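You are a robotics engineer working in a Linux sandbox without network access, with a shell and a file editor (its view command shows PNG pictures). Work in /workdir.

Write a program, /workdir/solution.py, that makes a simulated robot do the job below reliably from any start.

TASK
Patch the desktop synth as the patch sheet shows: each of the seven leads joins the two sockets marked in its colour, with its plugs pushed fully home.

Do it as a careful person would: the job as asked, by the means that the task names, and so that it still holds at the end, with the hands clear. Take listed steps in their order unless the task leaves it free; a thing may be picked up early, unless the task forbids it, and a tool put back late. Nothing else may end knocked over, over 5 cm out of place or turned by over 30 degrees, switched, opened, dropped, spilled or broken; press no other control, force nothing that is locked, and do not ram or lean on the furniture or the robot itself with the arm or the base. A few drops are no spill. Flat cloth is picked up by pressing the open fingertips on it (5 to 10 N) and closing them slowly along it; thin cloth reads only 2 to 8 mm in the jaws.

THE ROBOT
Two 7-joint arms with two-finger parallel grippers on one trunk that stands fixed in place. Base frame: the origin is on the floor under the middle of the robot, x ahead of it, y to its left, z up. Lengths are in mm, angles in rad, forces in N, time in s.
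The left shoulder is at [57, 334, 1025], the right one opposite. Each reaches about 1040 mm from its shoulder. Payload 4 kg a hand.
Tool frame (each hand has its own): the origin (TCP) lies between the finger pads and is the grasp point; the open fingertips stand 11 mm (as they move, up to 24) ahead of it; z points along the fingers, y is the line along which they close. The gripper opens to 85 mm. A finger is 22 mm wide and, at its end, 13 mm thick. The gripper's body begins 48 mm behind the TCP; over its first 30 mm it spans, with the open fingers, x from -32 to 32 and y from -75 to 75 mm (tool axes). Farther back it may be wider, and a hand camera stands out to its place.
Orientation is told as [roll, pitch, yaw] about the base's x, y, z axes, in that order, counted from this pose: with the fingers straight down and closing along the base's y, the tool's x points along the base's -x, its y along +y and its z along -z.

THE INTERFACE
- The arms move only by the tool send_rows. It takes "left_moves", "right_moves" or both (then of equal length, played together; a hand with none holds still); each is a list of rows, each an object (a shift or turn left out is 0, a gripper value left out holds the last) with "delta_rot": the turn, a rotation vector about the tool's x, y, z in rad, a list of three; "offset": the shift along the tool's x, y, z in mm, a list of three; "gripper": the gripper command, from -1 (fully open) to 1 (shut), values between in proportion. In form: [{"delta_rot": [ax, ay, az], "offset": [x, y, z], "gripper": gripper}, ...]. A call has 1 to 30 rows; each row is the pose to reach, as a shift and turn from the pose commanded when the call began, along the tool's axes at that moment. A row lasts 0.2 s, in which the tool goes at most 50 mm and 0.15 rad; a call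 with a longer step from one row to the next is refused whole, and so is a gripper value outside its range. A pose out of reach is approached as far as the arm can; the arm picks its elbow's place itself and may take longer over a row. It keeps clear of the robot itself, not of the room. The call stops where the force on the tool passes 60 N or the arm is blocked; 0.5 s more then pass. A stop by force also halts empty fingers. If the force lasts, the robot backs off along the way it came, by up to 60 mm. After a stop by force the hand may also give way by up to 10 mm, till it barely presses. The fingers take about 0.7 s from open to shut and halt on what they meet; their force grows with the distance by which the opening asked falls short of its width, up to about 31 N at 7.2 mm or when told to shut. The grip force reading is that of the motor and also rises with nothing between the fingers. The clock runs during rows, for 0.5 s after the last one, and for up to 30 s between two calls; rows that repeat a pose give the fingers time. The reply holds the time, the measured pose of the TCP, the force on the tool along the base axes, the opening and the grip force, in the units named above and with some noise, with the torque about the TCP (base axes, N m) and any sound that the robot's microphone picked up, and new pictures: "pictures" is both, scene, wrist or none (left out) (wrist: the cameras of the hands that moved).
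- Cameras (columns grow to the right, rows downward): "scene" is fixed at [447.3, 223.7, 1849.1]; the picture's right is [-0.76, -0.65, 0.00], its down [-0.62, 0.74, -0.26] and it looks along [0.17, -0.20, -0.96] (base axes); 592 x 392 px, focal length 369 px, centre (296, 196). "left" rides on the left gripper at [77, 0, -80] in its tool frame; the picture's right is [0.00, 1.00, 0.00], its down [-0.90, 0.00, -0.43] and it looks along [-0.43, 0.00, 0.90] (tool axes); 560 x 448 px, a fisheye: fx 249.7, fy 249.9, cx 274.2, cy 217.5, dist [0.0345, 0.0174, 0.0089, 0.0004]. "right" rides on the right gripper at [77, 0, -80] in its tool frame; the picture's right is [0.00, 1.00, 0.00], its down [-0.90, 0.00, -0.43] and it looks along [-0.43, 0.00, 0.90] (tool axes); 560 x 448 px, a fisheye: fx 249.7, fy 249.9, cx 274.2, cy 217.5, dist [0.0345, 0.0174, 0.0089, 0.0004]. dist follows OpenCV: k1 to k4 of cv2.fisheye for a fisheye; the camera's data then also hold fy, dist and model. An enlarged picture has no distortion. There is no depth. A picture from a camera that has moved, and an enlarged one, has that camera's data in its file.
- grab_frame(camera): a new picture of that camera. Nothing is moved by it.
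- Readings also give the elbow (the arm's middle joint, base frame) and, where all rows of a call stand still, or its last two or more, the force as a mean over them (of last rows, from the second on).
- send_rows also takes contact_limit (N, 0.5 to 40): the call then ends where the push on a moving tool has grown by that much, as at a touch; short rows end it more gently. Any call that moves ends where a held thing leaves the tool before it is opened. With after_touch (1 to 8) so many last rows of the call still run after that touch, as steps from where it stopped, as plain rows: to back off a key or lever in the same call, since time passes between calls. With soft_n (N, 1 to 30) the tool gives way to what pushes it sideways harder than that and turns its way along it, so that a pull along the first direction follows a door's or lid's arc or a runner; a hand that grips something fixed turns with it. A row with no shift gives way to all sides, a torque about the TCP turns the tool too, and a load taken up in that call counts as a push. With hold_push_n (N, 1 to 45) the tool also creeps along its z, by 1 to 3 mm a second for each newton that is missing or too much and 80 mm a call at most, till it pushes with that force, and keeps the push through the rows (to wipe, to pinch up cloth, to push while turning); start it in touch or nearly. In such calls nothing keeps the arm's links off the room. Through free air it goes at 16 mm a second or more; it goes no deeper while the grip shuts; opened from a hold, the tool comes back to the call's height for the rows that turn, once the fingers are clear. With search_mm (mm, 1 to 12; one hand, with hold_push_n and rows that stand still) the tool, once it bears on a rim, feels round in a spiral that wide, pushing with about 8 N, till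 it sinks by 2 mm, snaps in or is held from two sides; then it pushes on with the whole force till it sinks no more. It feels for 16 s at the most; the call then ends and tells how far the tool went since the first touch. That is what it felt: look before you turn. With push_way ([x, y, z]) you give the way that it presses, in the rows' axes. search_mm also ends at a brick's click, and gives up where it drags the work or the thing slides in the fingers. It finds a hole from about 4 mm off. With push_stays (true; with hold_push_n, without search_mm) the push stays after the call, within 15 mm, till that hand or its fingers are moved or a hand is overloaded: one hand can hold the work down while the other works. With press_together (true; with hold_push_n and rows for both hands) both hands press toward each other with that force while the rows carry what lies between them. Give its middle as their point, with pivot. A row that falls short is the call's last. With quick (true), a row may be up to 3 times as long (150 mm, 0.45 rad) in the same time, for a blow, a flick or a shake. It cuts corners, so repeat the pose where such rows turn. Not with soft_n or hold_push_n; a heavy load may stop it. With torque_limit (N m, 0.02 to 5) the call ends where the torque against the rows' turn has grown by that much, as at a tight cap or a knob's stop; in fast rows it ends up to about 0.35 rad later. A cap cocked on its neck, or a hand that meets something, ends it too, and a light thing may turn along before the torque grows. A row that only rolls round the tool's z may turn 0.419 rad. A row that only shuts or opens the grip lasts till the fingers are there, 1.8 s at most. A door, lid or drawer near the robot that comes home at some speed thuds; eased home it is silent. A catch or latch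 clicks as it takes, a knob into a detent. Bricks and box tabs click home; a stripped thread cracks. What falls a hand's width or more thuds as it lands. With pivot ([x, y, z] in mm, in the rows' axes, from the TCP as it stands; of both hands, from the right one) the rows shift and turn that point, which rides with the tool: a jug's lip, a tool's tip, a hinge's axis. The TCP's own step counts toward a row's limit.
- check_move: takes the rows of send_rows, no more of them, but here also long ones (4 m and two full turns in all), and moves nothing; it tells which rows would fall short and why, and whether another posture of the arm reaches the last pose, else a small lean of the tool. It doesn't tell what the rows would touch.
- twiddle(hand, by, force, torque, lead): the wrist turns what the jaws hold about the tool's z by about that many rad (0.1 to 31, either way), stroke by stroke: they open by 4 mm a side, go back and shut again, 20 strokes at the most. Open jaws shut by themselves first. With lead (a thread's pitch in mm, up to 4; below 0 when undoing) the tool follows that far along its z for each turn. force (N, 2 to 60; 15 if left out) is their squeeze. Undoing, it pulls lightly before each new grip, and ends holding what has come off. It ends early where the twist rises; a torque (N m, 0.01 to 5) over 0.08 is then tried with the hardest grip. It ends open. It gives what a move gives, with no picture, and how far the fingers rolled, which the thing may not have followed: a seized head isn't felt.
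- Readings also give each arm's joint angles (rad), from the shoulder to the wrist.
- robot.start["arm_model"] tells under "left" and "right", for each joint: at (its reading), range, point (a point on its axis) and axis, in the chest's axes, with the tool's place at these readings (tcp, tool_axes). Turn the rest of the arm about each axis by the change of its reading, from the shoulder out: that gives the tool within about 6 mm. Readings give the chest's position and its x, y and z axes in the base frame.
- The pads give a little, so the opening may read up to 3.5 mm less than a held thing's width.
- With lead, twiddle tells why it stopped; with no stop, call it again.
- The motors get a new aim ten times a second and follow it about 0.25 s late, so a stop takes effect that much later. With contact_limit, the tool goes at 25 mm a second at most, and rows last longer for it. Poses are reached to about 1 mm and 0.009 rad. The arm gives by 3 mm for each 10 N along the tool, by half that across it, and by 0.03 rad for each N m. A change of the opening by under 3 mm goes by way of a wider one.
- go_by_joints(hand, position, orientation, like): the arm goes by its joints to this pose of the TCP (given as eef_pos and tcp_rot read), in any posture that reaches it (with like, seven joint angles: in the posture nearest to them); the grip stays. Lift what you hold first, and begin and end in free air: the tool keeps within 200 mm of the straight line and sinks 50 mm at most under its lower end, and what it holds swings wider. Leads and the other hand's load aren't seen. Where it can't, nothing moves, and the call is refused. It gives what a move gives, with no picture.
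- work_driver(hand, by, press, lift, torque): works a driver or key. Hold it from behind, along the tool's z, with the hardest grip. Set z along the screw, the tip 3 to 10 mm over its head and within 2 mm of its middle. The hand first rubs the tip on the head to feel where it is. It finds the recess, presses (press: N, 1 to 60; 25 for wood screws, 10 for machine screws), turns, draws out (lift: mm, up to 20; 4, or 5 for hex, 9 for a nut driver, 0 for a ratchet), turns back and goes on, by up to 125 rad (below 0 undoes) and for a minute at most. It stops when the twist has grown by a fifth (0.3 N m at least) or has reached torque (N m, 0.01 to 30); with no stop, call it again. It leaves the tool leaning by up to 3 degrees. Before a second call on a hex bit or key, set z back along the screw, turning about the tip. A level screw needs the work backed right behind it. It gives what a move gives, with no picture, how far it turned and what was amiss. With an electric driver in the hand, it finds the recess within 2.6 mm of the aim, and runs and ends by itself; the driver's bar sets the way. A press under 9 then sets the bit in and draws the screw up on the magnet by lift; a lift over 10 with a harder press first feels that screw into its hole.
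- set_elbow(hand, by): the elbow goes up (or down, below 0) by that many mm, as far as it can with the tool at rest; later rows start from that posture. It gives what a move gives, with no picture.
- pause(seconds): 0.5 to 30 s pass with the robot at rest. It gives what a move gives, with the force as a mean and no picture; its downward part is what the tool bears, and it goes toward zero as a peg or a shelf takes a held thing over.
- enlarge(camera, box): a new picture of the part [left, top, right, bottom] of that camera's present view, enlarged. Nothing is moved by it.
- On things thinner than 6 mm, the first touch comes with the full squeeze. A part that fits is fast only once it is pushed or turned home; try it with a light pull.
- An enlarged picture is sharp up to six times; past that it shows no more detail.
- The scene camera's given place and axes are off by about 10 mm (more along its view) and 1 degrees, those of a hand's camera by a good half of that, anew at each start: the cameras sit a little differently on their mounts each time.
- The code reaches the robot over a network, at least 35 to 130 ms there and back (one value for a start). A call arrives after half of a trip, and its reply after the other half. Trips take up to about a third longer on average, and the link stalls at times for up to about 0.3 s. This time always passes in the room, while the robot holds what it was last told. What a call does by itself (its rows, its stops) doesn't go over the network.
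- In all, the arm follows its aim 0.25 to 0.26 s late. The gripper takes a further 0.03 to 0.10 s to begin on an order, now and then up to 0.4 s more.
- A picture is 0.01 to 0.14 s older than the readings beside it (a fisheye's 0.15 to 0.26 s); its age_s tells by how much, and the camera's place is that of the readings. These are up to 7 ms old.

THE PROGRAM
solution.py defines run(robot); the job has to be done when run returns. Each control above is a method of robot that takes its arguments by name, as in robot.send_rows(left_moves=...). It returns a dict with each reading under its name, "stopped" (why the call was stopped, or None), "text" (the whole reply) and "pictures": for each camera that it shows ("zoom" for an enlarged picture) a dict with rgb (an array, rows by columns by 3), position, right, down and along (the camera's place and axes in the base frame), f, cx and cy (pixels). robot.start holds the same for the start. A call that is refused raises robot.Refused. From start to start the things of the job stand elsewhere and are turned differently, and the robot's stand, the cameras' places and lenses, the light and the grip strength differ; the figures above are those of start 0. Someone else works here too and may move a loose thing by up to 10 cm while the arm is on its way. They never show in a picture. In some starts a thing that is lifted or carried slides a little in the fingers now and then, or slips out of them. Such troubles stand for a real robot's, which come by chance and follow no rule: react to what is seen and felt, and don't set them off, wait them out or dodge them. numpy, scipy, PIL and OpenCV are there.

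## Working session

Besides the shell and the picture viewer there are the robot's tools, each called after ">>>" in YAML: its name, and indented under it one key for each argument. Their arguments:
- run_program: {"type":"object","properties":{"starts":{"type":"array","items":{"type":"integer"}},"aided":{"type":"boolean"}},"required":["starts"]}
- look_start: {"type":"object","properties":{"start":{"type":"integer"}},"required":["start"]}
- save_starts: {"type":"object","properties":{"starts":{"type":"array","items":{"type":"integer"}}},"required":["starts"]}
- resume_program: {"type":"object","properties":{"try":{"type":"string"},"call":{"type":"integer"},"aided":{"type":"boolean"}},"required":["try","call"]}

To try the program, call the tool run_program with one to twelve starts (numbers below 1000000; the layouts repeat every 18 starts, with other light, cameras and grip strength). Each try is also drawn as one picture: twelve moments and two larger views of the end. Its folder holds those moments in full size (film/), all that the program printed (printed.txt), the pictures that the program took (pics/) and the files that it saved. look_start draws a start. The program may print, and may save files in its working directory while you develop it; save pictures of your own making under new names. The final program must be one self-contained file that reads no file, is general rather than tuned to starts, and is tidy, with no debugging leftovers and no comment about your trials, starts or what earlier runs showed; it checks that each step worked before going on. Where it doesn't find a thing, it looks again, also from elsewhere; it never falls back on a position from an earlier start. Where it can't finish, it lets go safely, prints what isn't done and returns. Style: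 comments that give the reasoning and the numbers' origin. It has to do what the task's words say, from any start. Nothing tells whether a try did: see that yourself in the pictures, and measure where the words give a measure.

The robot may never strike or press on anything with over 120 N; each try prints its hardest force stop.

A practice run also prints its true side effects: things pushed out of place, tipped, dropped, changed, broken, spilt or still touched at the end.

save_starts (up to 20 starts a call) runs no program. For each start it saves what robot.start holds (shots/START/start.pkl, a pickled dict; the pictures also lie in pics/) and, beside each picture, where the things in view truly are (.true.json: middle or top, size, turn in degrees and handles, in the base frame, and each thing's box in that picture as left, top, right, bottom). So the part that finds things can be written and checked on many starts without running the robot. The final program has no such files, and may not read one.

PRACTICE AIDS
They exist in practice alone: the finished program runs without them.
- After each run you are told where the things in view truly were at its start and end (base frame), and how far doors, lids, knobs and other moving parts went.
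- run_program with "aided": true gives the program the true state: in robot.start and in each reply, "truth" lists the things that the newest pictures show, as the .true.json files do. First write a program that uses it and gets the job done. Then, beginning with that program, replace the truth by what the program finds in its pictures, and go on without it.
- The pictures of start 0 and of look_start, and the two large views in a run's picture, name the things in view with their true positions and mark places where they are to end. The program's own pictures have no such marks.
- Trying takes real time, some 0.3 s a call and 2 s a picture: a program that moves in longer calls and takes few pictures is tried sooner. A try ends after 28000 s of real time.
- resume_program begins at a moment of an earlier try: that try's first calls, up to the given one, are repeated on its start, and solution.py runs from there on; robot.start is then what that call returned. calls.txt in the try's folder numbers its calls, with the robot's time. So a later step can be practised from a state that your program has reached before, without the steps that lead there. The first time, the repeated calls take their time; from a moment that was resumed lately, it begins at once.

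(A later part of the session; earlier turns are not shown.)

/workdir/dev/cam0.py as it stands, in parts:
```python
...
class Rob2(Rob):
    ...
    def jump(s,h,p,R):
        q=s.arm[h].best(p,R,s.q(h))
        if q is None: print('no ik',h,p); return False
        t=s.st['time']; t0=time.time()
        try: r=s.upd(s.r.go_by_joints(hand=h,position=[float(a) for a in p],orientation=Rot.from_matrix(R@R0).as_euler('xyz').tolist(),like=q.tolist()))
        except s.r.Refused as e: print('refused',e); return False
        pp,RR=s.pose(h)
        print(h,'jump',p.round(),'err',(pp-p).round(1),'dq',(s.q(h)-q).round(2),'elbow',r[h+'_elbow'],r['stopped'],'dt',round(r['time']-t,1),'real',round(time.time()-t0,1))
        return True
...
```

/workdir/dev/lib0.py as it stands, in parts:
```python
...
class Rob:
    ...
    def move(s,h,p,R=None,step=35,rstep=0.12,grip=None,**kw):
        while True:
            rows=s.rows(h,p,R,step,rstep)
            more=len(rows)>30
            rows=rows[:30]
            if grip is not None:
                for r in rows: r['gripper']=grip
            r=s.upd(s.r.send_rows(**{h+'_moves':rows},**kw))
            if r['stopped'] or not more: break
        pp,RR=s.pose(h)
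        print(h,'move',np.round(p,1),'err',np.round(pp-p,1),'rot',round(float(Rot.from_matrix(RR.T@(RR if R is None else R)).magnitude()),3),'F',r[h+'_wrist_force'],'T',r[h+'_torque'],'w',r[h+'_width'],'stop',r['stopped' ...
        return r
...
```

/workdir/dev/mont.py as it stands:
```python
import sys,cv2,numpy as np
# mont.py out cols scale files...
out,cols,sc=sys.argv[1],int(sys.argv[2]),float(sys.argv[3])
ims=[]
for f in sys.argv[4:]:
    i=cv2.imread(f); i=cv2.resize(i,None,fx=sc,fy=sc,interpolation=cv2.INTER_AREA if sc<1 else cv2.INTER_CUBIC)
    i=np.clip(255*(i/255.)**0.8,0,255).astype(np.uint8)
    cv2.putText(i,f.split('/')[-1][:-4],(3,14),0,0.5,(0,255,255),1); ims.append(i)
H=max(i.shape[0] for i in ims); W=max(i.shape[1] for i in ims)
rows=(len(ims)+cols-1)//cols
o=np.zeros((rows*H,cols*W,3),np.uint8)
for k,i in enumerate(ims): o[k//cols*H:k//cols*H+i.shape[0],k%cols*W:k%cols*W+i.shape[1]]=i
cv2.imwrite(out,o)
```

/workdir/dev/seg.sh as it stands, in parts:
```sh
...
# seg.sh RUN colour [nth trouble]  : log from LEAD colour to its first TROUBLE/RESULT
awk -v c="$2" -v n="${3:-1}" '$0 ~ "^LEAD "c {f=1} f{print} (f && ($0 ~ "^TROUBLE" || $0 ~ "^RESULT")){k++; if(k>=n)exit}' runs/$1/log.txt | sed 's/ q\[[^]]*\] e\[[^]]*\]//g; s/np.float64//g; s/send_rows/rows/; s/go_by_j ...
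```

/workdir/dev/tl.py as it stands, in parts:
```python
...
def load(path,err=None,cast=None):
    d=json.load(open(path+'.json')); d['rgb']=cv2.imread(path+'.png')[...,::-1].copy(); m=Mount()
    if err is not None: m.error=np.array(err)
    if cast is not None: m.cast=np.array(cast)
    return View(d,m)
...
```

View /workdir/runs/016_start183/film.png

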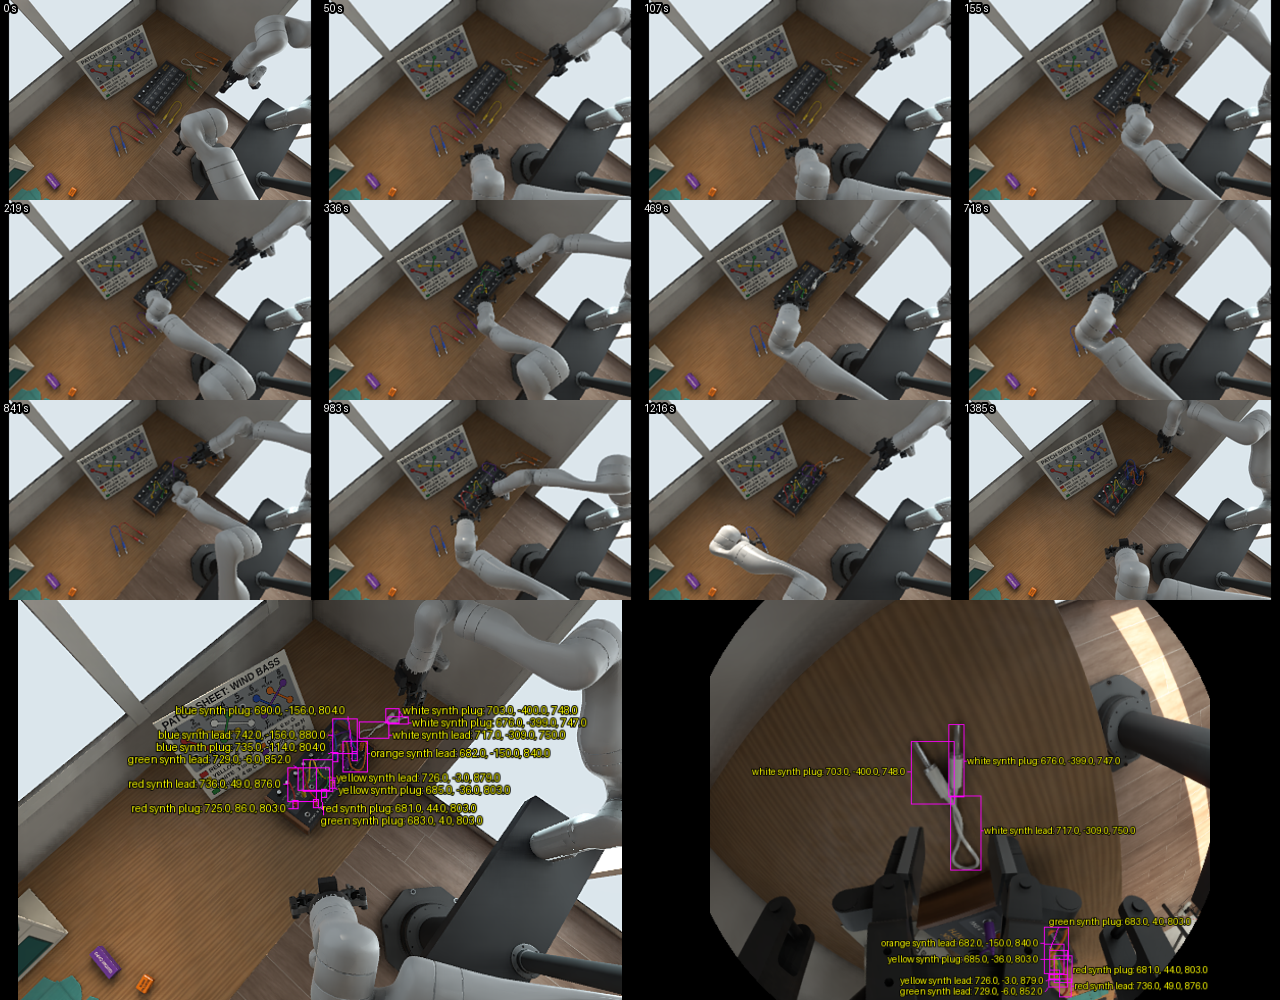

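```bash
cd /workdir; awk '/^LEAD white/{f=1} f' runs/016_start183/log.txt | sed 's/ q\[[^]]*\] e\[[^]]*\]//g; s/np.float64//g; s/send_rows/rows/; s/go_by_joints/joints/' | grep -E "^(TROUBLE|LEAD|PRINT)|  hanging" | sed -E 's/\[\(.*\)\] T/ T/' | cut -c1-150 | uniq | head -80; cat runs/016_start183/printed.txt | tail -30 | cut -c1-400
```

```text
LEAD white {'left': 2, 'right': 12} t 397.1
TROUBLE white the right fingers met something beside the white plug t 419.4
  hanging left  T[624, -5, 1018]/7 T[581, -84, 1142]/65
TROUBLE white the dangling white plug does not keep still t 493.1
  hanging left  T[624, -5, 1018]/7 T[581, -84, 1142]/65
TROUBLE white the dangling white plug does not keep still t 522.6
  hanging left  T[624, -5, 1018]/7 T[581, -84, 1142]/65
TROUBLE white the dangling white plug does not keep still t 546.5
  hanging left  T[624, -5, 1018]/7 T[581, -84, 1142]/65
  hanging left  T[624, -5, 1018]/7 T[581, -85, 1142]/65
  hanging left  T[624, -5, 1018]/7 T[581, -84, 1142]/65
  hanging left  T[624, -5, 1018]/7 T[581, -85, 1142]/65
  hanging left  T[624, -5, 1018]/7 T[581, -84, 1142]/65
TROUBLE white the dangling white plug does not keep still t 575.9
  hanging left  T[624, -5, 1018]/7 T[581, -84, 1142]/65
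  hanging left  T[624, -5, 1018]/7 T[581, -85, 1142]/65
  hanging left  T[624, -5, 1018]/7 T[581, -84, 1142]/65
  hanging left  T[624, -5, 1018]/7 T[581, -85, 1142]/65
  hanging left  T[624, -5, 1018]/7 T[581, -84, 1142]/65
TROUBLE white two pictures of the dangling white plug disagree t 635.2
  hanging left  T[624, -5, 1018]/7 T[581, -84, 1142]/65
TROUBLE white the dangling white plug does not keep still t 659.9
  hanging left  T[624, -5, 1018]/7 T[581, -84, 1142]/65
  hanging left  T[624, -5, 1018]/7 T[581, -85, 1142]/65
  hanging left  T[624, -5, 1018]/7 T[581, -84, 1142]/65
TROUBLE white the dangling white plug does not keep still t 686.6
  hanging left  T[624, -5, 1018]/7 T[581, -84, 1142]/65
  hanging left [] T[624, -5, 1018]/7 T[581, -84, 1142]/65
  hanging left  T[624, -5, 1018]/7 T[581, -84, 1142]/65
TROUBLE white the dangling white plug does not keep still t 715.4
LEAD purple {'left': 13, 'right': 7} t 743.8
  hanging right [([588.4, -4.2, 941.4], [-0.079, 0.069, -0.994], 1.0, 0.94), ([594.8, 61.3, 964.2], [-0.472, -0.121, -0.873], 0.47, 0.36)] 
  hanging right [([588.3, -3.4, 940.8], [-0.077, 0.063, -0.995], 1.0, 1.0), ([590.9, 47.2, 960.0], [-0.386, 0.015, -0.922], 0.47, 0.28)] 
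  hanging right [([590.3, -0.4, 941.5], [-0.087, 0.039, -0.995], 1.0, 0.95), ([590.3, -0.4, 941.5], [-0.087, 0.039, -0.995], 0.55, 0.95)] 
  hanging right [([590.2, -1.4, 941.6], [-0.082, 0.041, -0.996], 1.0, 0.92), ([590.2, -1.4, 941.6], [-0.082, 0.041, -0.996], 0.55, 0.92)] 
  hanging left [([604.1, -15.9, 938.9], [-0.119, -0.116, -0.986], 1.0, 0.9), ([612.9, -112.1, 946.5], [-0.456, -0.047, -0.889], 0.48, 0.3)] 
  hanging left [([604.2, -15.9, 939.5], [-0.12, -0.108, -0.987], 1.0, 0.93), ([610.3, -73.1, 952.9], [-0.341, 0.05, -0.939], 0.4, 0.27)] 
  hanging left [([603.5, -14.4, 940.2], [-0.115, -0.108, -0.987], 1.0, 0.88), ([603.6, -14.4, 940.2], [-0.115, -0.108, -0.987], 0.55, 0.88)] 
  hanging left [([606.1, -17.8, 937.7], [-0.129, -0.085, -0.988], 1.0, 0.88), ([606.1, -17.8, 937.7], [-0.128, -0.085, -0.988], 0.55, 0.88)] 
LEAD red {'left': 0, 'right': 9} t 884.0
  hanging right  T[588, 0, 918]/6 T[579, 89, 1136]/61
  hanging right  T[588, 0, 918]/6 T[579, 88, 1136]/61
  hanging left  T[579, -83, 1111]/24 T[603, -18, 920]/9
LEAD orange {'left': 6, 'right': 15} t 1036.7
  hanging left [([615.7, 1.0, 945.2], [0.04, -0.115, -0.993], 1.0, 0.97), ([611.6, -98.5, 925.7], [0.408, 0.023, -0.913], 0.49, 0.3), ([596.5, -53.2, 
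  hanging left [([615.9, -1.5, 943.1], [0.041, -0.105, -0.994], 0.99, 0.97), ([611.3, -41.5, 965.5], [0.458, 0.058, -0.887], 0.45, 0.22)] 
  hanging left [([614.9, -0.4, 942.7], [0.053, -0.103, -0.993], 1.0, 0.89), ([614.9, -0.4, 942.7], [0.053, -0.103, -0.993], 0.55, 0.89)] 
  hanging left [([615.2, -1.7, 942.5], [0.034, -0.08, -0.996], 0.99, 0.89), ([615.2, -1.7, 942.5], [0.034, -0.08, -0.996], 0.55, 0.89)] 
  hanging right [([590.2, 22.6, 948.6], [-0.042, -0.011, -0.999], 0.97, 0.82), ([586.3, 65.0, 980.9], [0.347, -0.055, -0.936], 0.46, 0.22), ([577.8, 4
  hanging right [([589.9, 22.4, 948.9], [-0.042, -0.001, -0.999], 0.95, 0.94), ([585.6, 57.4, 990.0], [0.223, -0.057, -0.973], 0.48, 0.49)] 
  hanging right [([591.9, 21.2, 952.0], [-0.057, -0.016, -0.998], 1.0, 0.93), ([592.2, 21.8, 947.6], [-0.036, 0.008, -0.999], 0.55, 0.7)] 
  hanging right [([602.5, 42.1, 946.9], [-0.046, -0.002, -0.999], 1.0, 0.95), ([602.6, 42.2, 946.9], [-0.046, -0.002, -0.999], 0.55, 0.89)] 
  hanging right [([598.4, 23.2, 950.6], [-0.053, -0.019, -0.998], 1.0, 1.0), ([594.2, 28.1, 949.6], [-0.046, -0.112, -0.993], 0.55, 0.5)] 
  hanging right [([598.9, 23.4, 950.7], [-0.051, -0.019, -0.999], 1.0, 1.0), ([598.9, 23.4, 950.7], [-0.051, -0.019, -0.999], 0.55, 1.0)] 
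LEAD blue {'left': 5, 'right': 14} t 1185.8
  hanging right  T[588, -3, 921]/6 T[579, 85, 1137]/60
  hanging right  T[588, -3, 921]/6 T[578, 85, 1137]/60
  hanging right  T[588, -3, 921]/6 T[579, 85, 1137]/60
  hanging left  T[581, -81, 1112]/23 T[609, -15, 921]/7
  hanging left  T[581, -81, 1112]/23 T[601, -16, 921]/8
LEAD white {'left': 2, 'right': 12} t 1354.6
TROUBLE white the right fingers met something beside the white plug t 1385.3
open ['white'] troubles 10 sim 1385.3
```

>>> look_start:
  start: 183

```text
time: 0.0
left_eef_pos: [428.3, 167.3, 1074.8]
left_tcp_rot: [0.0, 0.0, 0.0]
left_wrist_force: [0.4, -0.3, 0.1]
left_torque: [0.0, 0.0, 0.0]
left_width: 85.0
left_grasp_force: 0.1
left_joint angles: [-0.042, 0.274, -0.607, 1.496, 0.157, 1.419, 2.571]
left_elbow: [171.0, 341.0, 1431.0]
right_eef_pos: [434.5, -150.5, 1091.5]
right_tcp_rot: [0.002, -0.002, 0.0]
right_wrist_force: [-0.2, 0.9, -0.2]
right_torque: [0.03, 0.01, 0.0]
right_width: 85.3
right_grasp_force: 0.0
right_joint angles: [-0.082, 0.326, -0.747, 1.408, 0.222, 1.489, 2.484]
right_elbow: [190.2, -345.9, 1424.0]
chest position: [-0.0, -0.2, 1024.8]
chest axes: [[1.0, 0.0, 0.0], [0.0, 1.0, 0.0], [0.0, 0.0, 1.0]]
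pictures: runs/017_start183/pics/000_scene.png, runs/017_start183/pics/000_right.png, runs/017_start183/pics/000_left.png
```

```bash
cd /workdir; ls shots/3 shots/3/pics; python - <<'E'
import json,glob
for s in range(18):
    for f in sorted(glob.glob(f'shots/{s}/pics/*scene.true.json')):
        t=json.load(open(f))
        t=t if isinstance(t,list) else t.get('things',t)
        print(s,[(k['name'].split()[0][:3]+k['name'].split()[-1][0],[int(round(v)) for v in k.get('centre',k.get('top'))]) for k in t if 'white' in k['name'] or 'green' in k['name']])
E
```

```text
shots/3:
pics
start.pkl

shots/3/pics:
000_left.json
000_left.png
000_left.true.json
000_right.json
000_right.png
000_right.true.json
000_scene.json
000_scene.png
000_scene.true.json
0 [('whil', [831, -365, 743]), ('whip', [733, -385, 747]), ('whip', [734, -341, 747]), ('grel', [692, -317, 743]), ('grep', [596, -353, 747]), ('grep', [595, -309, 747])]
1 [('whil', [673, -447, 743]), ('whip', [583, -491, 747]), ('whip', [573, -449, 747]), ('grel', [685, -361, 743]), ('grep', [586, -379, 747]), ('grep', [588, -335, 747])]
2 [('whil', [734, -327, 743]), ('whip', [634, -336, 747]), ('whip', [641, -292, 747]), ('grel', [706, -236, 743]), ('grep', [608, -255, 747]), ('grep', [609, -211, 747])]
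3 [('whil', [716, -326, 747]), ('whip', [628, -363, 747]), ('whip', [623, -322, 749]), ('grel', [654, -250, 744]), ('grep', [571, -237, 747]), ('grep', [572, -193, 747])]
4 [('whil', [723, -412, 743]), ('whip', [625, -435, 747]), ('whip', [625, -391, 747]), ('grel', [690, -326, 743]), ('grep', [593, -350, 747]), ('grep', [592, -306, 747])]
5 [('whil', [718, -329, 743]), ('whip', [620, -347, 747]), ('whip', [621, -303, 747]), ('grel', [734, -241, 743]), ('grep', [635, -256, 747]), ('grep', [638, -212, 747])]
6 [('whil', [758, -286, 743]), ('whip', [659, -301, 747]), ('whip', [662, -258, 747]), ('grel', [701, -193, 743]), ('grep', [604, -217, 747]), ('grep', [603, -173, 747])]
7 [('whil', [712, -268, 743]), ('whip', [613, -284, 747]), ('whip', [616, -240, 747]), ('grel', [712, -186, 743]), ('grep', [613, -203, 747]), ('grep', [616, -159, 747])]
8 [('whil', [689, -353, 745]), ('whip', [598, -395, 747]), ('whip', [589, -358, 747]), ('grel', [665, -322, 743]), ('grep', [566, -303, 747]), ('grep', [584, -263, 747])]
9 [('whil', [822, -461, 743]), ('whip', [723, -445, 747]), ('whip', [740, -404, 747]), ('grel', [681, -328, 743]), ('grep', [600, -387, 747]), ('grep', [583, -347, 747])]
10 [('whil', [731, -394, 743]), ('whip', [631, -399, 747]), ('whip', [639, -355, 747]), ('grel', [663, -255, 744]), ('grep', [574, -229, 747]), ('grep', [587, -187, 747])]
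11 [('whil', [751, -298, 743]), ('whip', [662, -344, 747]), ('whip', [651, -301, 747]), ('grel', [736, -230, 743]), ('grep', [640, -258, 747]), ('grep', [637, -214, 747])]
12 [('whil', [776, -339, 743]), ('whip', [676, -346, 747]), ('whip', [683, -302, 747]), ('grel', [666, -230, 743]), ('grep', [573, -267, 747]), ('grep', [566, -224, 747])]
13 [('whil', [817, -449, 743]), ('whip', [722, -480, 747]), ('whip', [717, -436, 747]), ('grel', [649, -318, 745]), ('grep', [576, -301, 747]), ('grep', [575, -257, 747])]
14 [('whil', [710, -371, 743]), ('whip', [613, -397, 747]), ('whip', [611, -353, 747]), ('grel', [667, -278, 743]), ('grep', [569, -298, 747]), ('grep', [570, -254, 747])]
15 [('whil', [692, -253, 743]), ('whip', [598, -289, 747]), ('whip', [592, -245, 747]), ('grel', [683, -174, 743]), ('grep', [587, -202, 747]), ('grep', [584, -159, 747])]
16 [('whil', [704, -267, 743]), ('whip', [607, -294, 747]), ('whip', [605, -250, 747]), ('grel', [668, -156, 743]), ('grep', [572, -172, 747]), ('grep', [570, -128, 747])]
17 [('whil', [672, -430, 743]), ('whip', [573, -443, 747]), ('whip', [577, -399, 747]), ('grel', [715, -349, 743]), ('grep', [616, -360, 747]), ('grep', [621, -317, 747])]
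```

```bash
cd /workdir; python - <<'E'
import cv2,numpy as np,glob
ims=[]
for s in range(18):
    im=cv2.imread(f'shots/{s}/pics/000_scene.png')
    c=im[70:250,270:430]
    c=cv2.resize(c,None,fx=2,fy=2,interpolation=cv2.INTER_CUBIC)
    cv2.putText(c,str(s),(5,25),0,0.8,(0,255,255),2)
    ims.append(c)
cv2.imwrite('v/a.png',np.vstack([np.hstack(ims[i:i+6]) for i in (0,6,12)]))
E
python dev/mont.py v/b.png 2 1.5 shots/3/pics/000_right.png shots/8/pics/000_right.png
```

```text
(no output)
```

View /workdir/v/a.png

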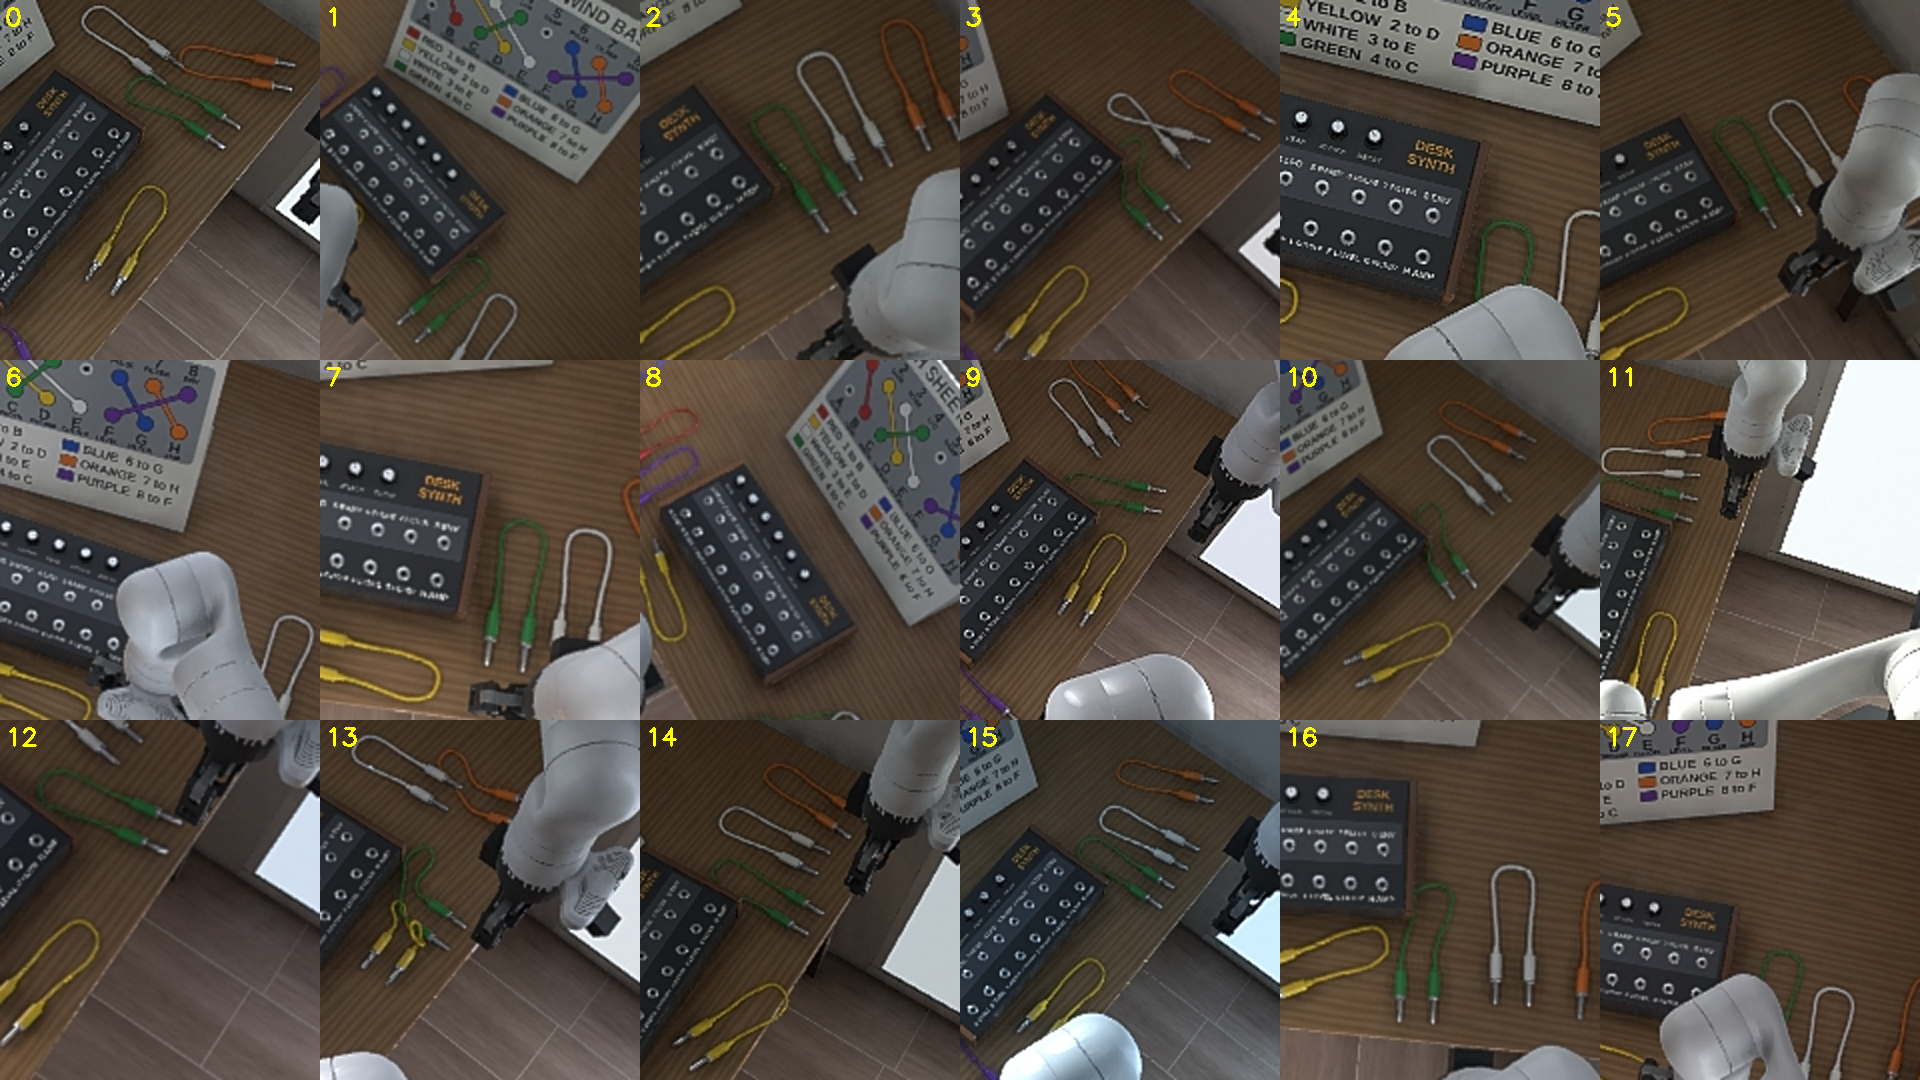

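View /workdir/v/b.png

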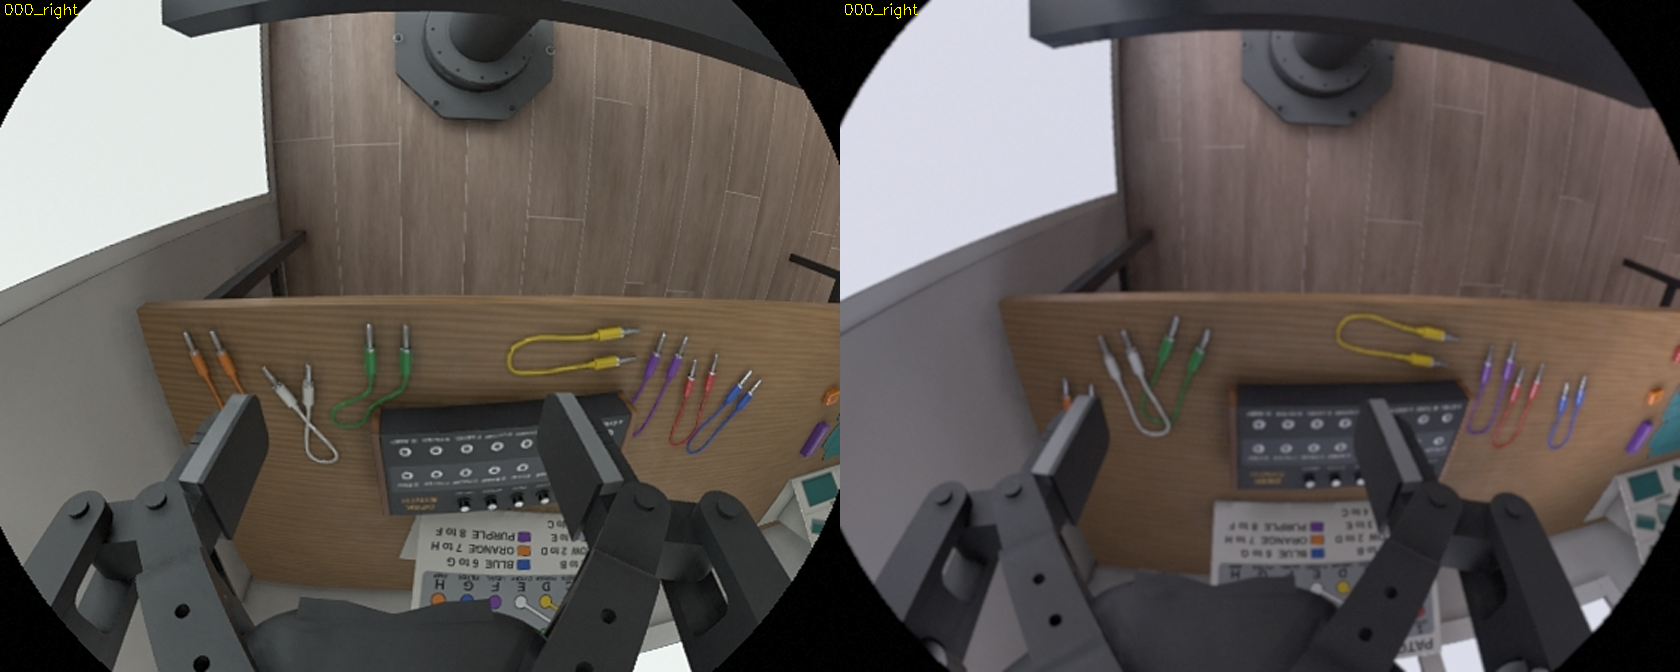

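```bash
cd /workdir; for r in 186 190 131 194; do echo == $r; awk '/^LEAD white/{f=1} (f && /^LEAD/ && !/white/){exit} f' runs/016_start$r/log.txt | grep -E "step|pushed|entered|snap" | sed 's/ q\[[^]]*\] e\[[^]]*\]//g; s/np.float64//g' | cut -c1-150; grep -E "standing white" runs/016_start$r/log.txt | cut -c1-220; done
```

```text
== 186
  entered -1 0 [0.1, -0.3, 17.5] [1.2, 1.6, 2.0]
   step [0.1, -0.1, 12.5] [-0.2, -0.3, 3.0]
   step [0.3, -0.1, 10.7] [-0.9, -0.3, 4.4]
   step [0.2, -0.1, 9.8] [-0.6, -0.9, 6.8]
   step [0.0, -0.3, 8.6] [-3.1, -0.3, 11.3]
   step [0.0, -0.3, 3.0] [-1.2, -0.9, 8.9]
#177 send_rows t=339.3  | r [652.3, 18.1, 833.4] F[0.2, 0.5, 8.9] w14.1 heard: snap
   step [-0.131, -0.17, -0.035] [0.2, 0.5, 8.9]
   step [0.122, -0.138, -1.456] [-0.9, -1.2, 10.9]
  pushed right white 0 [4.5, 3.6, -3.6] snap True pitch 38 heading 41
  entered -1 0 [-1.3, -0.1, 18.9] [1.4, -1.9, 2.0]
   step [-0.4, -0.1, 14.8] [-2.2, -1.7, 5.0]
   step [-1.0, -0.2, 12.8] [-1.2, -0.8, 6.1]
   step [-0.6, -0.3, 10.5] [-1.4, 0.3, 9.1]
   step [-0.9, -0.4, 9.8] [-0.3, -0.6, 12.0]
   step [-0.5, -0.1, 8.9] [-2.7, 0.5, 17.0]
   step [-0.5, -0.6, 5.4] [3.0, -2.4, 13.6]
   step [-0.3, -0.5, 3.1] [-0.4, -0.6, 19.1]
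   step [0.041, -0.759, 1.401] [-0.9, 1.0, 21.4]
#197 send_rows t=377.9  | l [700.3, 109.1, 835.4] F[-3.8, 1.6, 24.9] w13.8 heard: snap
   step [0.318, -0.777, -0.421] [-3.8, 1.6, 24.9]
   step [0.311, -0.964, -1.19] [-0.5, 0.2, 23.8]
  pushed left white 0 [9.5, -4.4, -0.9] snap True pitch 38 heading -42
  standing white 0.42 [0.5, -1.0, 20.6] [([-0.1, -0.2, 1.7], 0.59), ([-0.2, -0.2, 19.5], 0.42)] T[660, 25, 803]/0 T[706, 105, 805]/0
  standing white 0.78 [0.667, -0.111, -0.333] [([-0.027, 0.015, 0.626], 0.93), ([-0.029, 0.018, 0.633], 0.93)] T[660, 25, 803]/0 T[706, 105, 805]/0
== 190
  entered -1 0 [0.2, -0.2, 20.1] [1.8, 0.5, 4.4]
   step [0.2, -0.5, 18.4] [-2.0, 1.3, 7.5]
   step [0.3, -0.3, 15.7] [0.4, -1.8, 9.3]
   step [0.3, -0.3, 13.3] [-0.4, 0.1, 9.9]
   step [0.2, -0.5, 12.0] [-2.3, 0.3, 14.3]
   step [0.3, -0.3, 11.4] [-1.3, 0.7, 16.2]
   step [0.7, -0.8, 10.3] [-0.5, -0.3, 20.0]
   step [0.8, -0.9, 8.6] [-0.9, 0.7, 22.5]
   step [0.9, -0.9, 6.1] [-1.2, 0.4, 24.6]
   step [0.9, -0.9, 3.2] [-1.1, 0.4, 24.9]
#255 send_rows t=517.7  | l [731.8, 17.9, 834.9] F[-0.5, 0.1, 26.2] w13.9 heard: snap
   step [1.016, -0.939, 1.336] [-0.5, 0.1, 26.2]
  pushed left white 1.3 [10.1, -5.0, 2.4] snap True pitch 38 heading -40
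  entered -1 0 [-1.2, -1.0, 29.0] [-0.9, -1.1, 1.2]
  entered -4 0 [-3.2, -1.6, 18.4] [-0.1, 1.5, 3.6]
   step [-3.3, -1.7, 14.4] [-1.0, 1.2, 3.5]
   step [-3.2, -1.5, 11.9] [-0.7, -0.6, 5.3]
   step [-3.1, -1.6, 10.9] [-1.5, -0.2, 8.6]
   step [-3.2, -1.8, 9.9] [-1.7, -0.4, 11.1]
   step [-3.4, -1.5, 5.3] [0.0, 0.4, 8.7]
#274 send_rows t=553.0  | r [682.8, -67.0, 831.4] F[0.6, 0.4, 8.5] w13.6 heard: snap
   step [-3.5, -1.7, 0.4] [0.6, 0.4, 8.5]
   step [-3.2, -1.5, -0.2] [-1.3, -0.8, 11.6]
  pushed right white 0 [5.7, 1.6, -2.0] snap True pitch 38 heading 38
  standing white 0.82 [0.333, 0.667, 0.167] [([-0.009, 0.255, 0.768], 0.93), ([-0.008, 0.254, 0.766], 0.93)] T[688, -63, 803]/0 T[738, 15, 805]/0
  standing white 0.75 [1.0, 0.8, -0.8] [([0.187, 0.2, -0.55], 1.0), ([0.187, 0.197, -0.569], 1.0)] T[688, -63, 803]/0 T[738, 15, 805]/0
== 131
  entered -1 0 [0.6, -0.1, 27.4] [-0.4, 0.3, -0.7]
  entered -4 0 [-0.9, -0.7, 19.2] [2.4, 1.7, 2.6]
   step [-0.6, -0.9, 14.5] [1.1, 2.1, 2.5]
   step [-0.4, -0.7, 12.1] [-0.2, 0.4, 5.1]
   step [-0.6, -0.6, 10.7] [-0.9, 0.2, 8.7]
   step [-0.5, -0.4, 9.8] [-2.1, -0.6, 11.6]
   step [-0.5, -0.5, 4.3] [-0.8, 1.0, 9.5]
#171 send_rows t=330.6  | r [667.7, -19.5, 835.1] F[-1.1, 0.1, 8.8] w13.9 heard: snap
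   step [-0.341, -0.327, -0.003] [-1.1, 0.1, 8.8]
   step [-0.3, -0.301, -0.171] [0.6, 0.5, 9.3]
  pushed right white 0 [4.5, 1.5, 1.2] snap True pitch 38 heading 43
  entered -1 0 [-0.3, -0.3, 18.8] [0.7, -2.8, 3.8]
   step [0.2, -0.4, 17.2] [-1.7, -1.0, 6.8]
   step [0.2, -0.5, 12.4] [0.2, -2.0, 6.2]
   step [-0.1, -0.4, 10.8] [-0.3, 0.2, 8.6]
   step [0.1, -0.3, 9.8] [-2.4, 1.1, 13.3]
   step [-0.1, -0.6, 6.5] [-0.3, 1.0, 12.0]
   step [-0.1, -0.6, 4.5] [-1.4, 0.2, 14.8]
   step [-0.2, -0.5, 1.8] [-0.8, -0.3, 15.5]
#190 send_rows t=363.6  | l [719.5, 69.5, 834.3] F[-0.1, 0.4, 18.8] w14.1 heard: snap
   step [-0.18, -0.458, 0.458] [-0.1, 0.4, 18.8]
   step [-0.042, -0.61, -0.259] [-1.7, -1.1, 21.6]
  pushed left white 0 [8.5, -2.7, -3.4] snap True pitch 38 heading -37
  standing white 0.83 [0.0, 0.0, 0.136] [([0.161, 0.313, 1.226], 0.86), ([0.2, 0.3, 1.7], 0.86)] T[676, -13, 803]/0 T[727, 65, 804]/0
  standing white 0.66 [0.2, -0.0, 3.3] [([0.367, 0.487, 0.5], 1.0), ([0.365, 0.487, 0.499], 1.0)] T[676, -13, 803]/0 T[727, 65, 804]/0
== 194
  entered -1 0 [-1.1, -0.1, 19.1] [-0.5, -1.6, 4.2]
   step [-1.2, -0.1, 15.5] [-2.1, -0.9, 4.8]
   step [-1.2, -0.2, 13.7] [-0.2, -0.6, 6.1]
   step [-1.3, -0.3, 11.9] [-1.1, -0.5, 9.8]
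   step [-1.4, -0.4, 10.7] [-3.6, 0.1, 12.8]
   step [-1.5, -0.3, 10.0] [-1.0, 1.6, 15.0]
   step [-1.7, -0.3, 7.5] [-1.9, 1.5, 17.4]
   step [-1.6, -0.3, 3.5] [1.4, 0.4, 15.4]
   step [-1.8, -0.2, 3.2] [0.8, -0.1, 19.8]
#173 send_rows t=348.4  | l [704.4, 17.6, 834.6] F[-0.8, 0.1, 23.4] w14.1 heard: snap
   step [-1.237, -0.366, -0.466] [-0.8, 0.1, 23.4]
   step [-1.249, -0.358, -0.436] [-0.7, -2.2, 24.4]
  pushed left white 0 [8.6, -5.2, -1.2] snap True pitch 38 heading -36
  entered -1 0 [-1.8, 0.2, 18.8] [0.5, 1.8, 2.8]
   step [-1.7, 0.3, 13.8] [-0.3, 1.3, 2.7]
   step [-1.8, 0.1, 12.6] [-1.5, 0.2, 6.6]
   step [-1.8, 0.5, 11.1] [-2.6, 0.7, 11.1]
   step [-2.2, 0.4, 10.6] [-1.0, -0.1, 12.5]
   step [-1.7, 0.5, 5.8] [0.6, 0.5, 10.3]
#191 send_rows t=380.6  | r [659.5, -74.7, 835.4] F[0.3, -0.8, 11.1] w13.7 heard: snap
   step [-1.9, 0.6, 1.9] [0.3, -0.8, 11.1]
   step [-1.8, 0.5, 0.6] [-1.3, -0.1, 12.6]
  pushed right white 0.6 [5.4, 2.0, -1.7] snap True pitch 38 heading 39
  standing white 0.78 [-0.1, 0.3, 1.3] [([-0.089, 0.196, 0.596], 0.93), ([-0.088, 0.196, 0.597], 0.93)] T[668, -68, 803]/0 T[712, 13, 804]/0
  standing white 0.81 [0.75, 0.0, -1.375] [([-0.077, 0.167, -0.378], 1.0), ([-0.083, 0.167, -0.372], 1.0)] T[668, -68, 803]/0 T[712, 13, 804]/0
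```

```bash
cd /workdir; cat > dev/t27.py <<'E'
import pickle,sys
for r in sys.argv[1:]:
    calls=pickle.load(open(f'runs/{r}/calls.pkl','rb'))
    last={}
    print(r)
    for n,name,kw,rep in calls:
        if 'truth' not in rep: continue
        for t in rep['truth']:
            if 'plug' in t['name'] and 798<t['centre'][2]<812 and abs(t.get('tilt',90))<12:
                key=(t['name'].split()[0],round(t['centre'][0]/23),round(t['centre'][1]/20))
                v=(round(t['centre'][2],1),t.get('tilt'))
                k0=[k for k in last if k[0]==key[0] and abs(k[1]-key[1])<=1 and abs(k[2]-key[2])<=1]
                key=k0[0] if k0 else key
                last.setdefault(key,[])
                if not last[key] or last[key][-1][1]!=v: last[key].append((n,v))
    for k,v in last.items(): print('  ',k,' '.join(f'#{n}:{z}/{t}' for n,(z,t) in v))
E
python dev/t27.py 016_start186 016_start190 016_start131 016_start194 016_start128 | cut -c1-200
```

```text
016_start186
   ('yellow', 29, 3) #98:807.0/0 #99:805.0/0 #100:803.0/1 #102:803.0/0 #253:803.0/1 #256:803.0/2 #259:803.0/1
   ('yellow', 31, 7) #117:809.0/1 #118:805.0/1 #119:803.0/1 #121:803.0/0 #193:803.0/1 #197:803.0/2 #200:803.0/1 #271:803.0/0
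   ('white', 29, 1) #176:808.0/1 #177:805.0/1 #178:803.0/1 #179:803.0/0 #260:803.0/1 #265:803.0/0 #334:803.0/1 #351:803.0/0
   ('white', 31, 5) #194:810.0/1 #195:808.0/1 #196:806.0/1 #197:804.0/2 #198:803.0/2 #199:804.0/1 #200:805.0/1 #251:805.0/0
   ('green', 31, 3) #253:811.0/1 #254:808.0/1 #255:806.0/1 #256:804.0/1 #257:803.0/1 #276:803.0/0
   ('green', 29, 5) #275:811.0/1 #276:808.0/1 #277:805.0/1 #278:803.0/1 #349:803.0/0 #409:803.0/1 #416:803.0/2 #418:803.0/1 #506:803.0/0
   ('red', 29, 7) #416:807.0/1 #417:803.0/1 #420:803.0/0
   ('red', 31, 9) #432:808.0/1 #433:804.0/1 #434:803.0/1 #513:803.0/0
   ('blue', 31, -1) #614:811.0/1 #615:809.0/1 #616:806.0/1 #617:803.0/1 #619:803.0/0 #620:803.0/1 #626:803.0/0
   ('blue', 29, -3) #634:810.0/1 #635:808.0/1 #637:808.0/2 #638:808.0/1 #644:807.0/1 #645:806.0/1 #646:804.0/0 #647:804.0/1 #648:804.0/2 #649:804.0/1
016_start190
   ('yellow', 30, -1) #98:808.0/1 #99:804.0/1 #100:803.0/1 #171:803.0/0 #185:803.0/1 #198:803.0/0 #253:803.0/1 #356:803.0/0 #580:803.0/1 #584:803.0/0
   ('yellow', 32, 3) #116:807.0/1 #117:803.0/1 #181:803.0/0 #247:803.0/1 #254:803.0/2 #258:803.0/1
   ('green', 30, 1) #172:810.0/1 #173:807.0/1 #174:803.0/1 #245:803.0/0 #258:803.0/1 #271:803.0/0 #575:803.0/1
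   ('green', 32, -1) #192:809.0/0 #193:806.0/1 #194:804.0/0 #195:803.0/0 #196:803.0/1 #258:803.0/0
   ('white', 32, 1) #252:811.0/1 #253:809.0/1 #254:806.0/1 #255:804.0/2 #256:805.0/1 #274:805.0/0
   ('white', 30, -3) #273:808.0/0 #274:804.0/0 #275:803.0/0 #499:803.0/1 #509:803.0/0
   ('blue', 32, -5) #414:808.0/2 #415:803.0/1 #422:803.0/0
   ('blue', 30, -7) #431:809.0/1 #432:806.0/1 #433:803.0/1 #442:803.0/0 #513:803.0/1 #521:803.0/0
   ('red', 30, 3) #575:807.0/1 #576:805.0/1 #577:803.0/0
   ('red', 32, 5) #592:808.0/1 #593:803.0/1 #595:803.0/0 #596:803.0/1
016_start131
   ('yellow', 29, 1) #90:808.0/1 #91:803.0/1 #165:803.0/0 #249:803.0/1 #268:803.0/0
   ('yellow', 32, 5) #110:810.0/1 #111:806.0/1 #112:803.0/1 #180:803.0/0 #184:803.0/1 #253:803.0/0
   ('white', 29, -1) #170:808.0/1 #171:803.0/1 #178:803.0/0 #254:803.0/1 #263:803.0/0 #395:803.0/1 #416:803.0/0
   ('white', 32, 3) #187:810.0/0 #188:809.0/0 #189:806.0/0 #190:804.0/1 #191:804.0/0 #192:804.0/1 #249:804.0/0
   ('green', 31, 1) #249:806.0/1 #250:804.0/1 #251:803.0/1 #268:803.0/0
   ('green', 30, 3) #265:810.0/1 #266:805.0/1 #267:803.0/1 #329:803.0/0 #469:803.0/1 #475:803.0/2 #482:803.0/1 #556:803.0/0
   ('blue', 31, -3) #321:809.0/1 #322:806.0/1 #323:803.0/1 #326:803.0/0 #570:803.0/1 #580:803.0/0
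   ('blue', 29, -5) #340:811.0/2 #341:806.0/2 #342:803.0/1 #411:803.0/0 #412:803.0/1 #422:803.0/0 #566:803.0/1 #570:803.0/2 #573:803.0/1
   ('red', 30, 5) #476:809.0/0 #477:807.0/0 #478:805.0/0 #479:804.0/1 #488:804.0/0
   ('red', 32, 7) #495:809.0/1 #496:805.0/1 #497:803.0/1 #572:803.0/0
016_start194
   ('yellow', 29, -1) #92:808.0/1 #93:805.0/1 #94:803.0/1 #172:803.0/0 #264:803.0/1 #266:803.0/2 #269:803.0/1
   ('yellow', 31, 3) #113:807.0/1 #114:803.0/1 #115:803.0/0 #170:803.0/1 #173:803.0/2 #176:803.0/1 #258:803.0/0
   ('white', 31, 1) #170:811.0/1 #171:807.0/0 #172:806.0/0 #173:803.0/1 #175:804.0/1 #192:804.0/0
   ('white', 29, -3) #190:808.0/1 #191:804.0/1 #192:803.0/1 #246:803.0/0 #270:803.0/1 #329:803.0/0 #488:803.0/1 #506:803.0/0
   ('green', 29, 1) #246:808.0/1 #247:804.0/1 #248:803.0/1 #261:803.0/0 #557:803.0/1 #560:803.0/2 #568:803.0/1 #584:803.0/0
   ('green', 31, -1) #264:808.0/1 #265:807.0/1 #266:803.0/1 #337:803.0/0
   ('blue', 31, -5) #402:809.0/1 #403:805.0/2 #404:803.0/1 #421:803.0/0
   ('blue', 29, -7) #423:811.0/2 #424:809.0/2 #425:806.0/2 #426:803.0/2 #428:803.0/1 #497:803.0/0
   ('red', 29, 3) #563:811.0/1 #564:808.0/1 #565:804.0/0 #566:803.0/0 #567:803.0/1 #574:803.0/0
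   ('red', 31, 5) #581:809.0/0 #582:805.0/0 #583:803.0/0
016_start128
   ('yellow', 29, 1) #92:809.0/0 #93:806.0/0 #94:803.0/0 #253:803.0/1 #257:803.0/0
   ('yellow', 31, 5) #110:808.0/1 #111:804.0/1 #112:803.0/1 #169:803.0/0 #193:803.0/1 #196:803.0/2 #201:803.0/1
   ('white', 29, -1) #176:808.0/0 #177:804.0/0 #178:803.0/0 #340:803.0/1 #349:803.0/0
   ('white', 31, 3) #195:810.0/2 #196:808.0/1 #197:806.0/2 #198:805.0/2 #199:803.0/1 #249:803.0/0
   ('green', 31, 1) #254:809.0/1 #255:806.0/1 #256:804.0/0 #257:803.0/1 #263:803.0/0
   ('green', 29, 3) #279:808.0/1 #280:803.0/1 #282:803.0/0 #420:803.0/1 #428:803.0/2 #433:803.0/1 #526:803.0/0
   ('red', 29, 5) #429:808.0/1 #430:804.0/1 #434:804.0/0 #451:804.0/1 #508:804.0/0
   ('red', 31, 7) #446:809.0/1 #447:804.0/1 #448:803.0/1 #516:803.0/0
   ('blue', 31, -3) #594:811.0/1 #595:808.0/1 #596:804.0/1 #597:803.0/1 #598:803.0/0 #599:803.0/1 #614:803.0/0
   ('blue', 29, -5) #616:811.0/1 #617:808.0/1 #618:804.0/1 #620:804.0/2 #621:804.0/1
```

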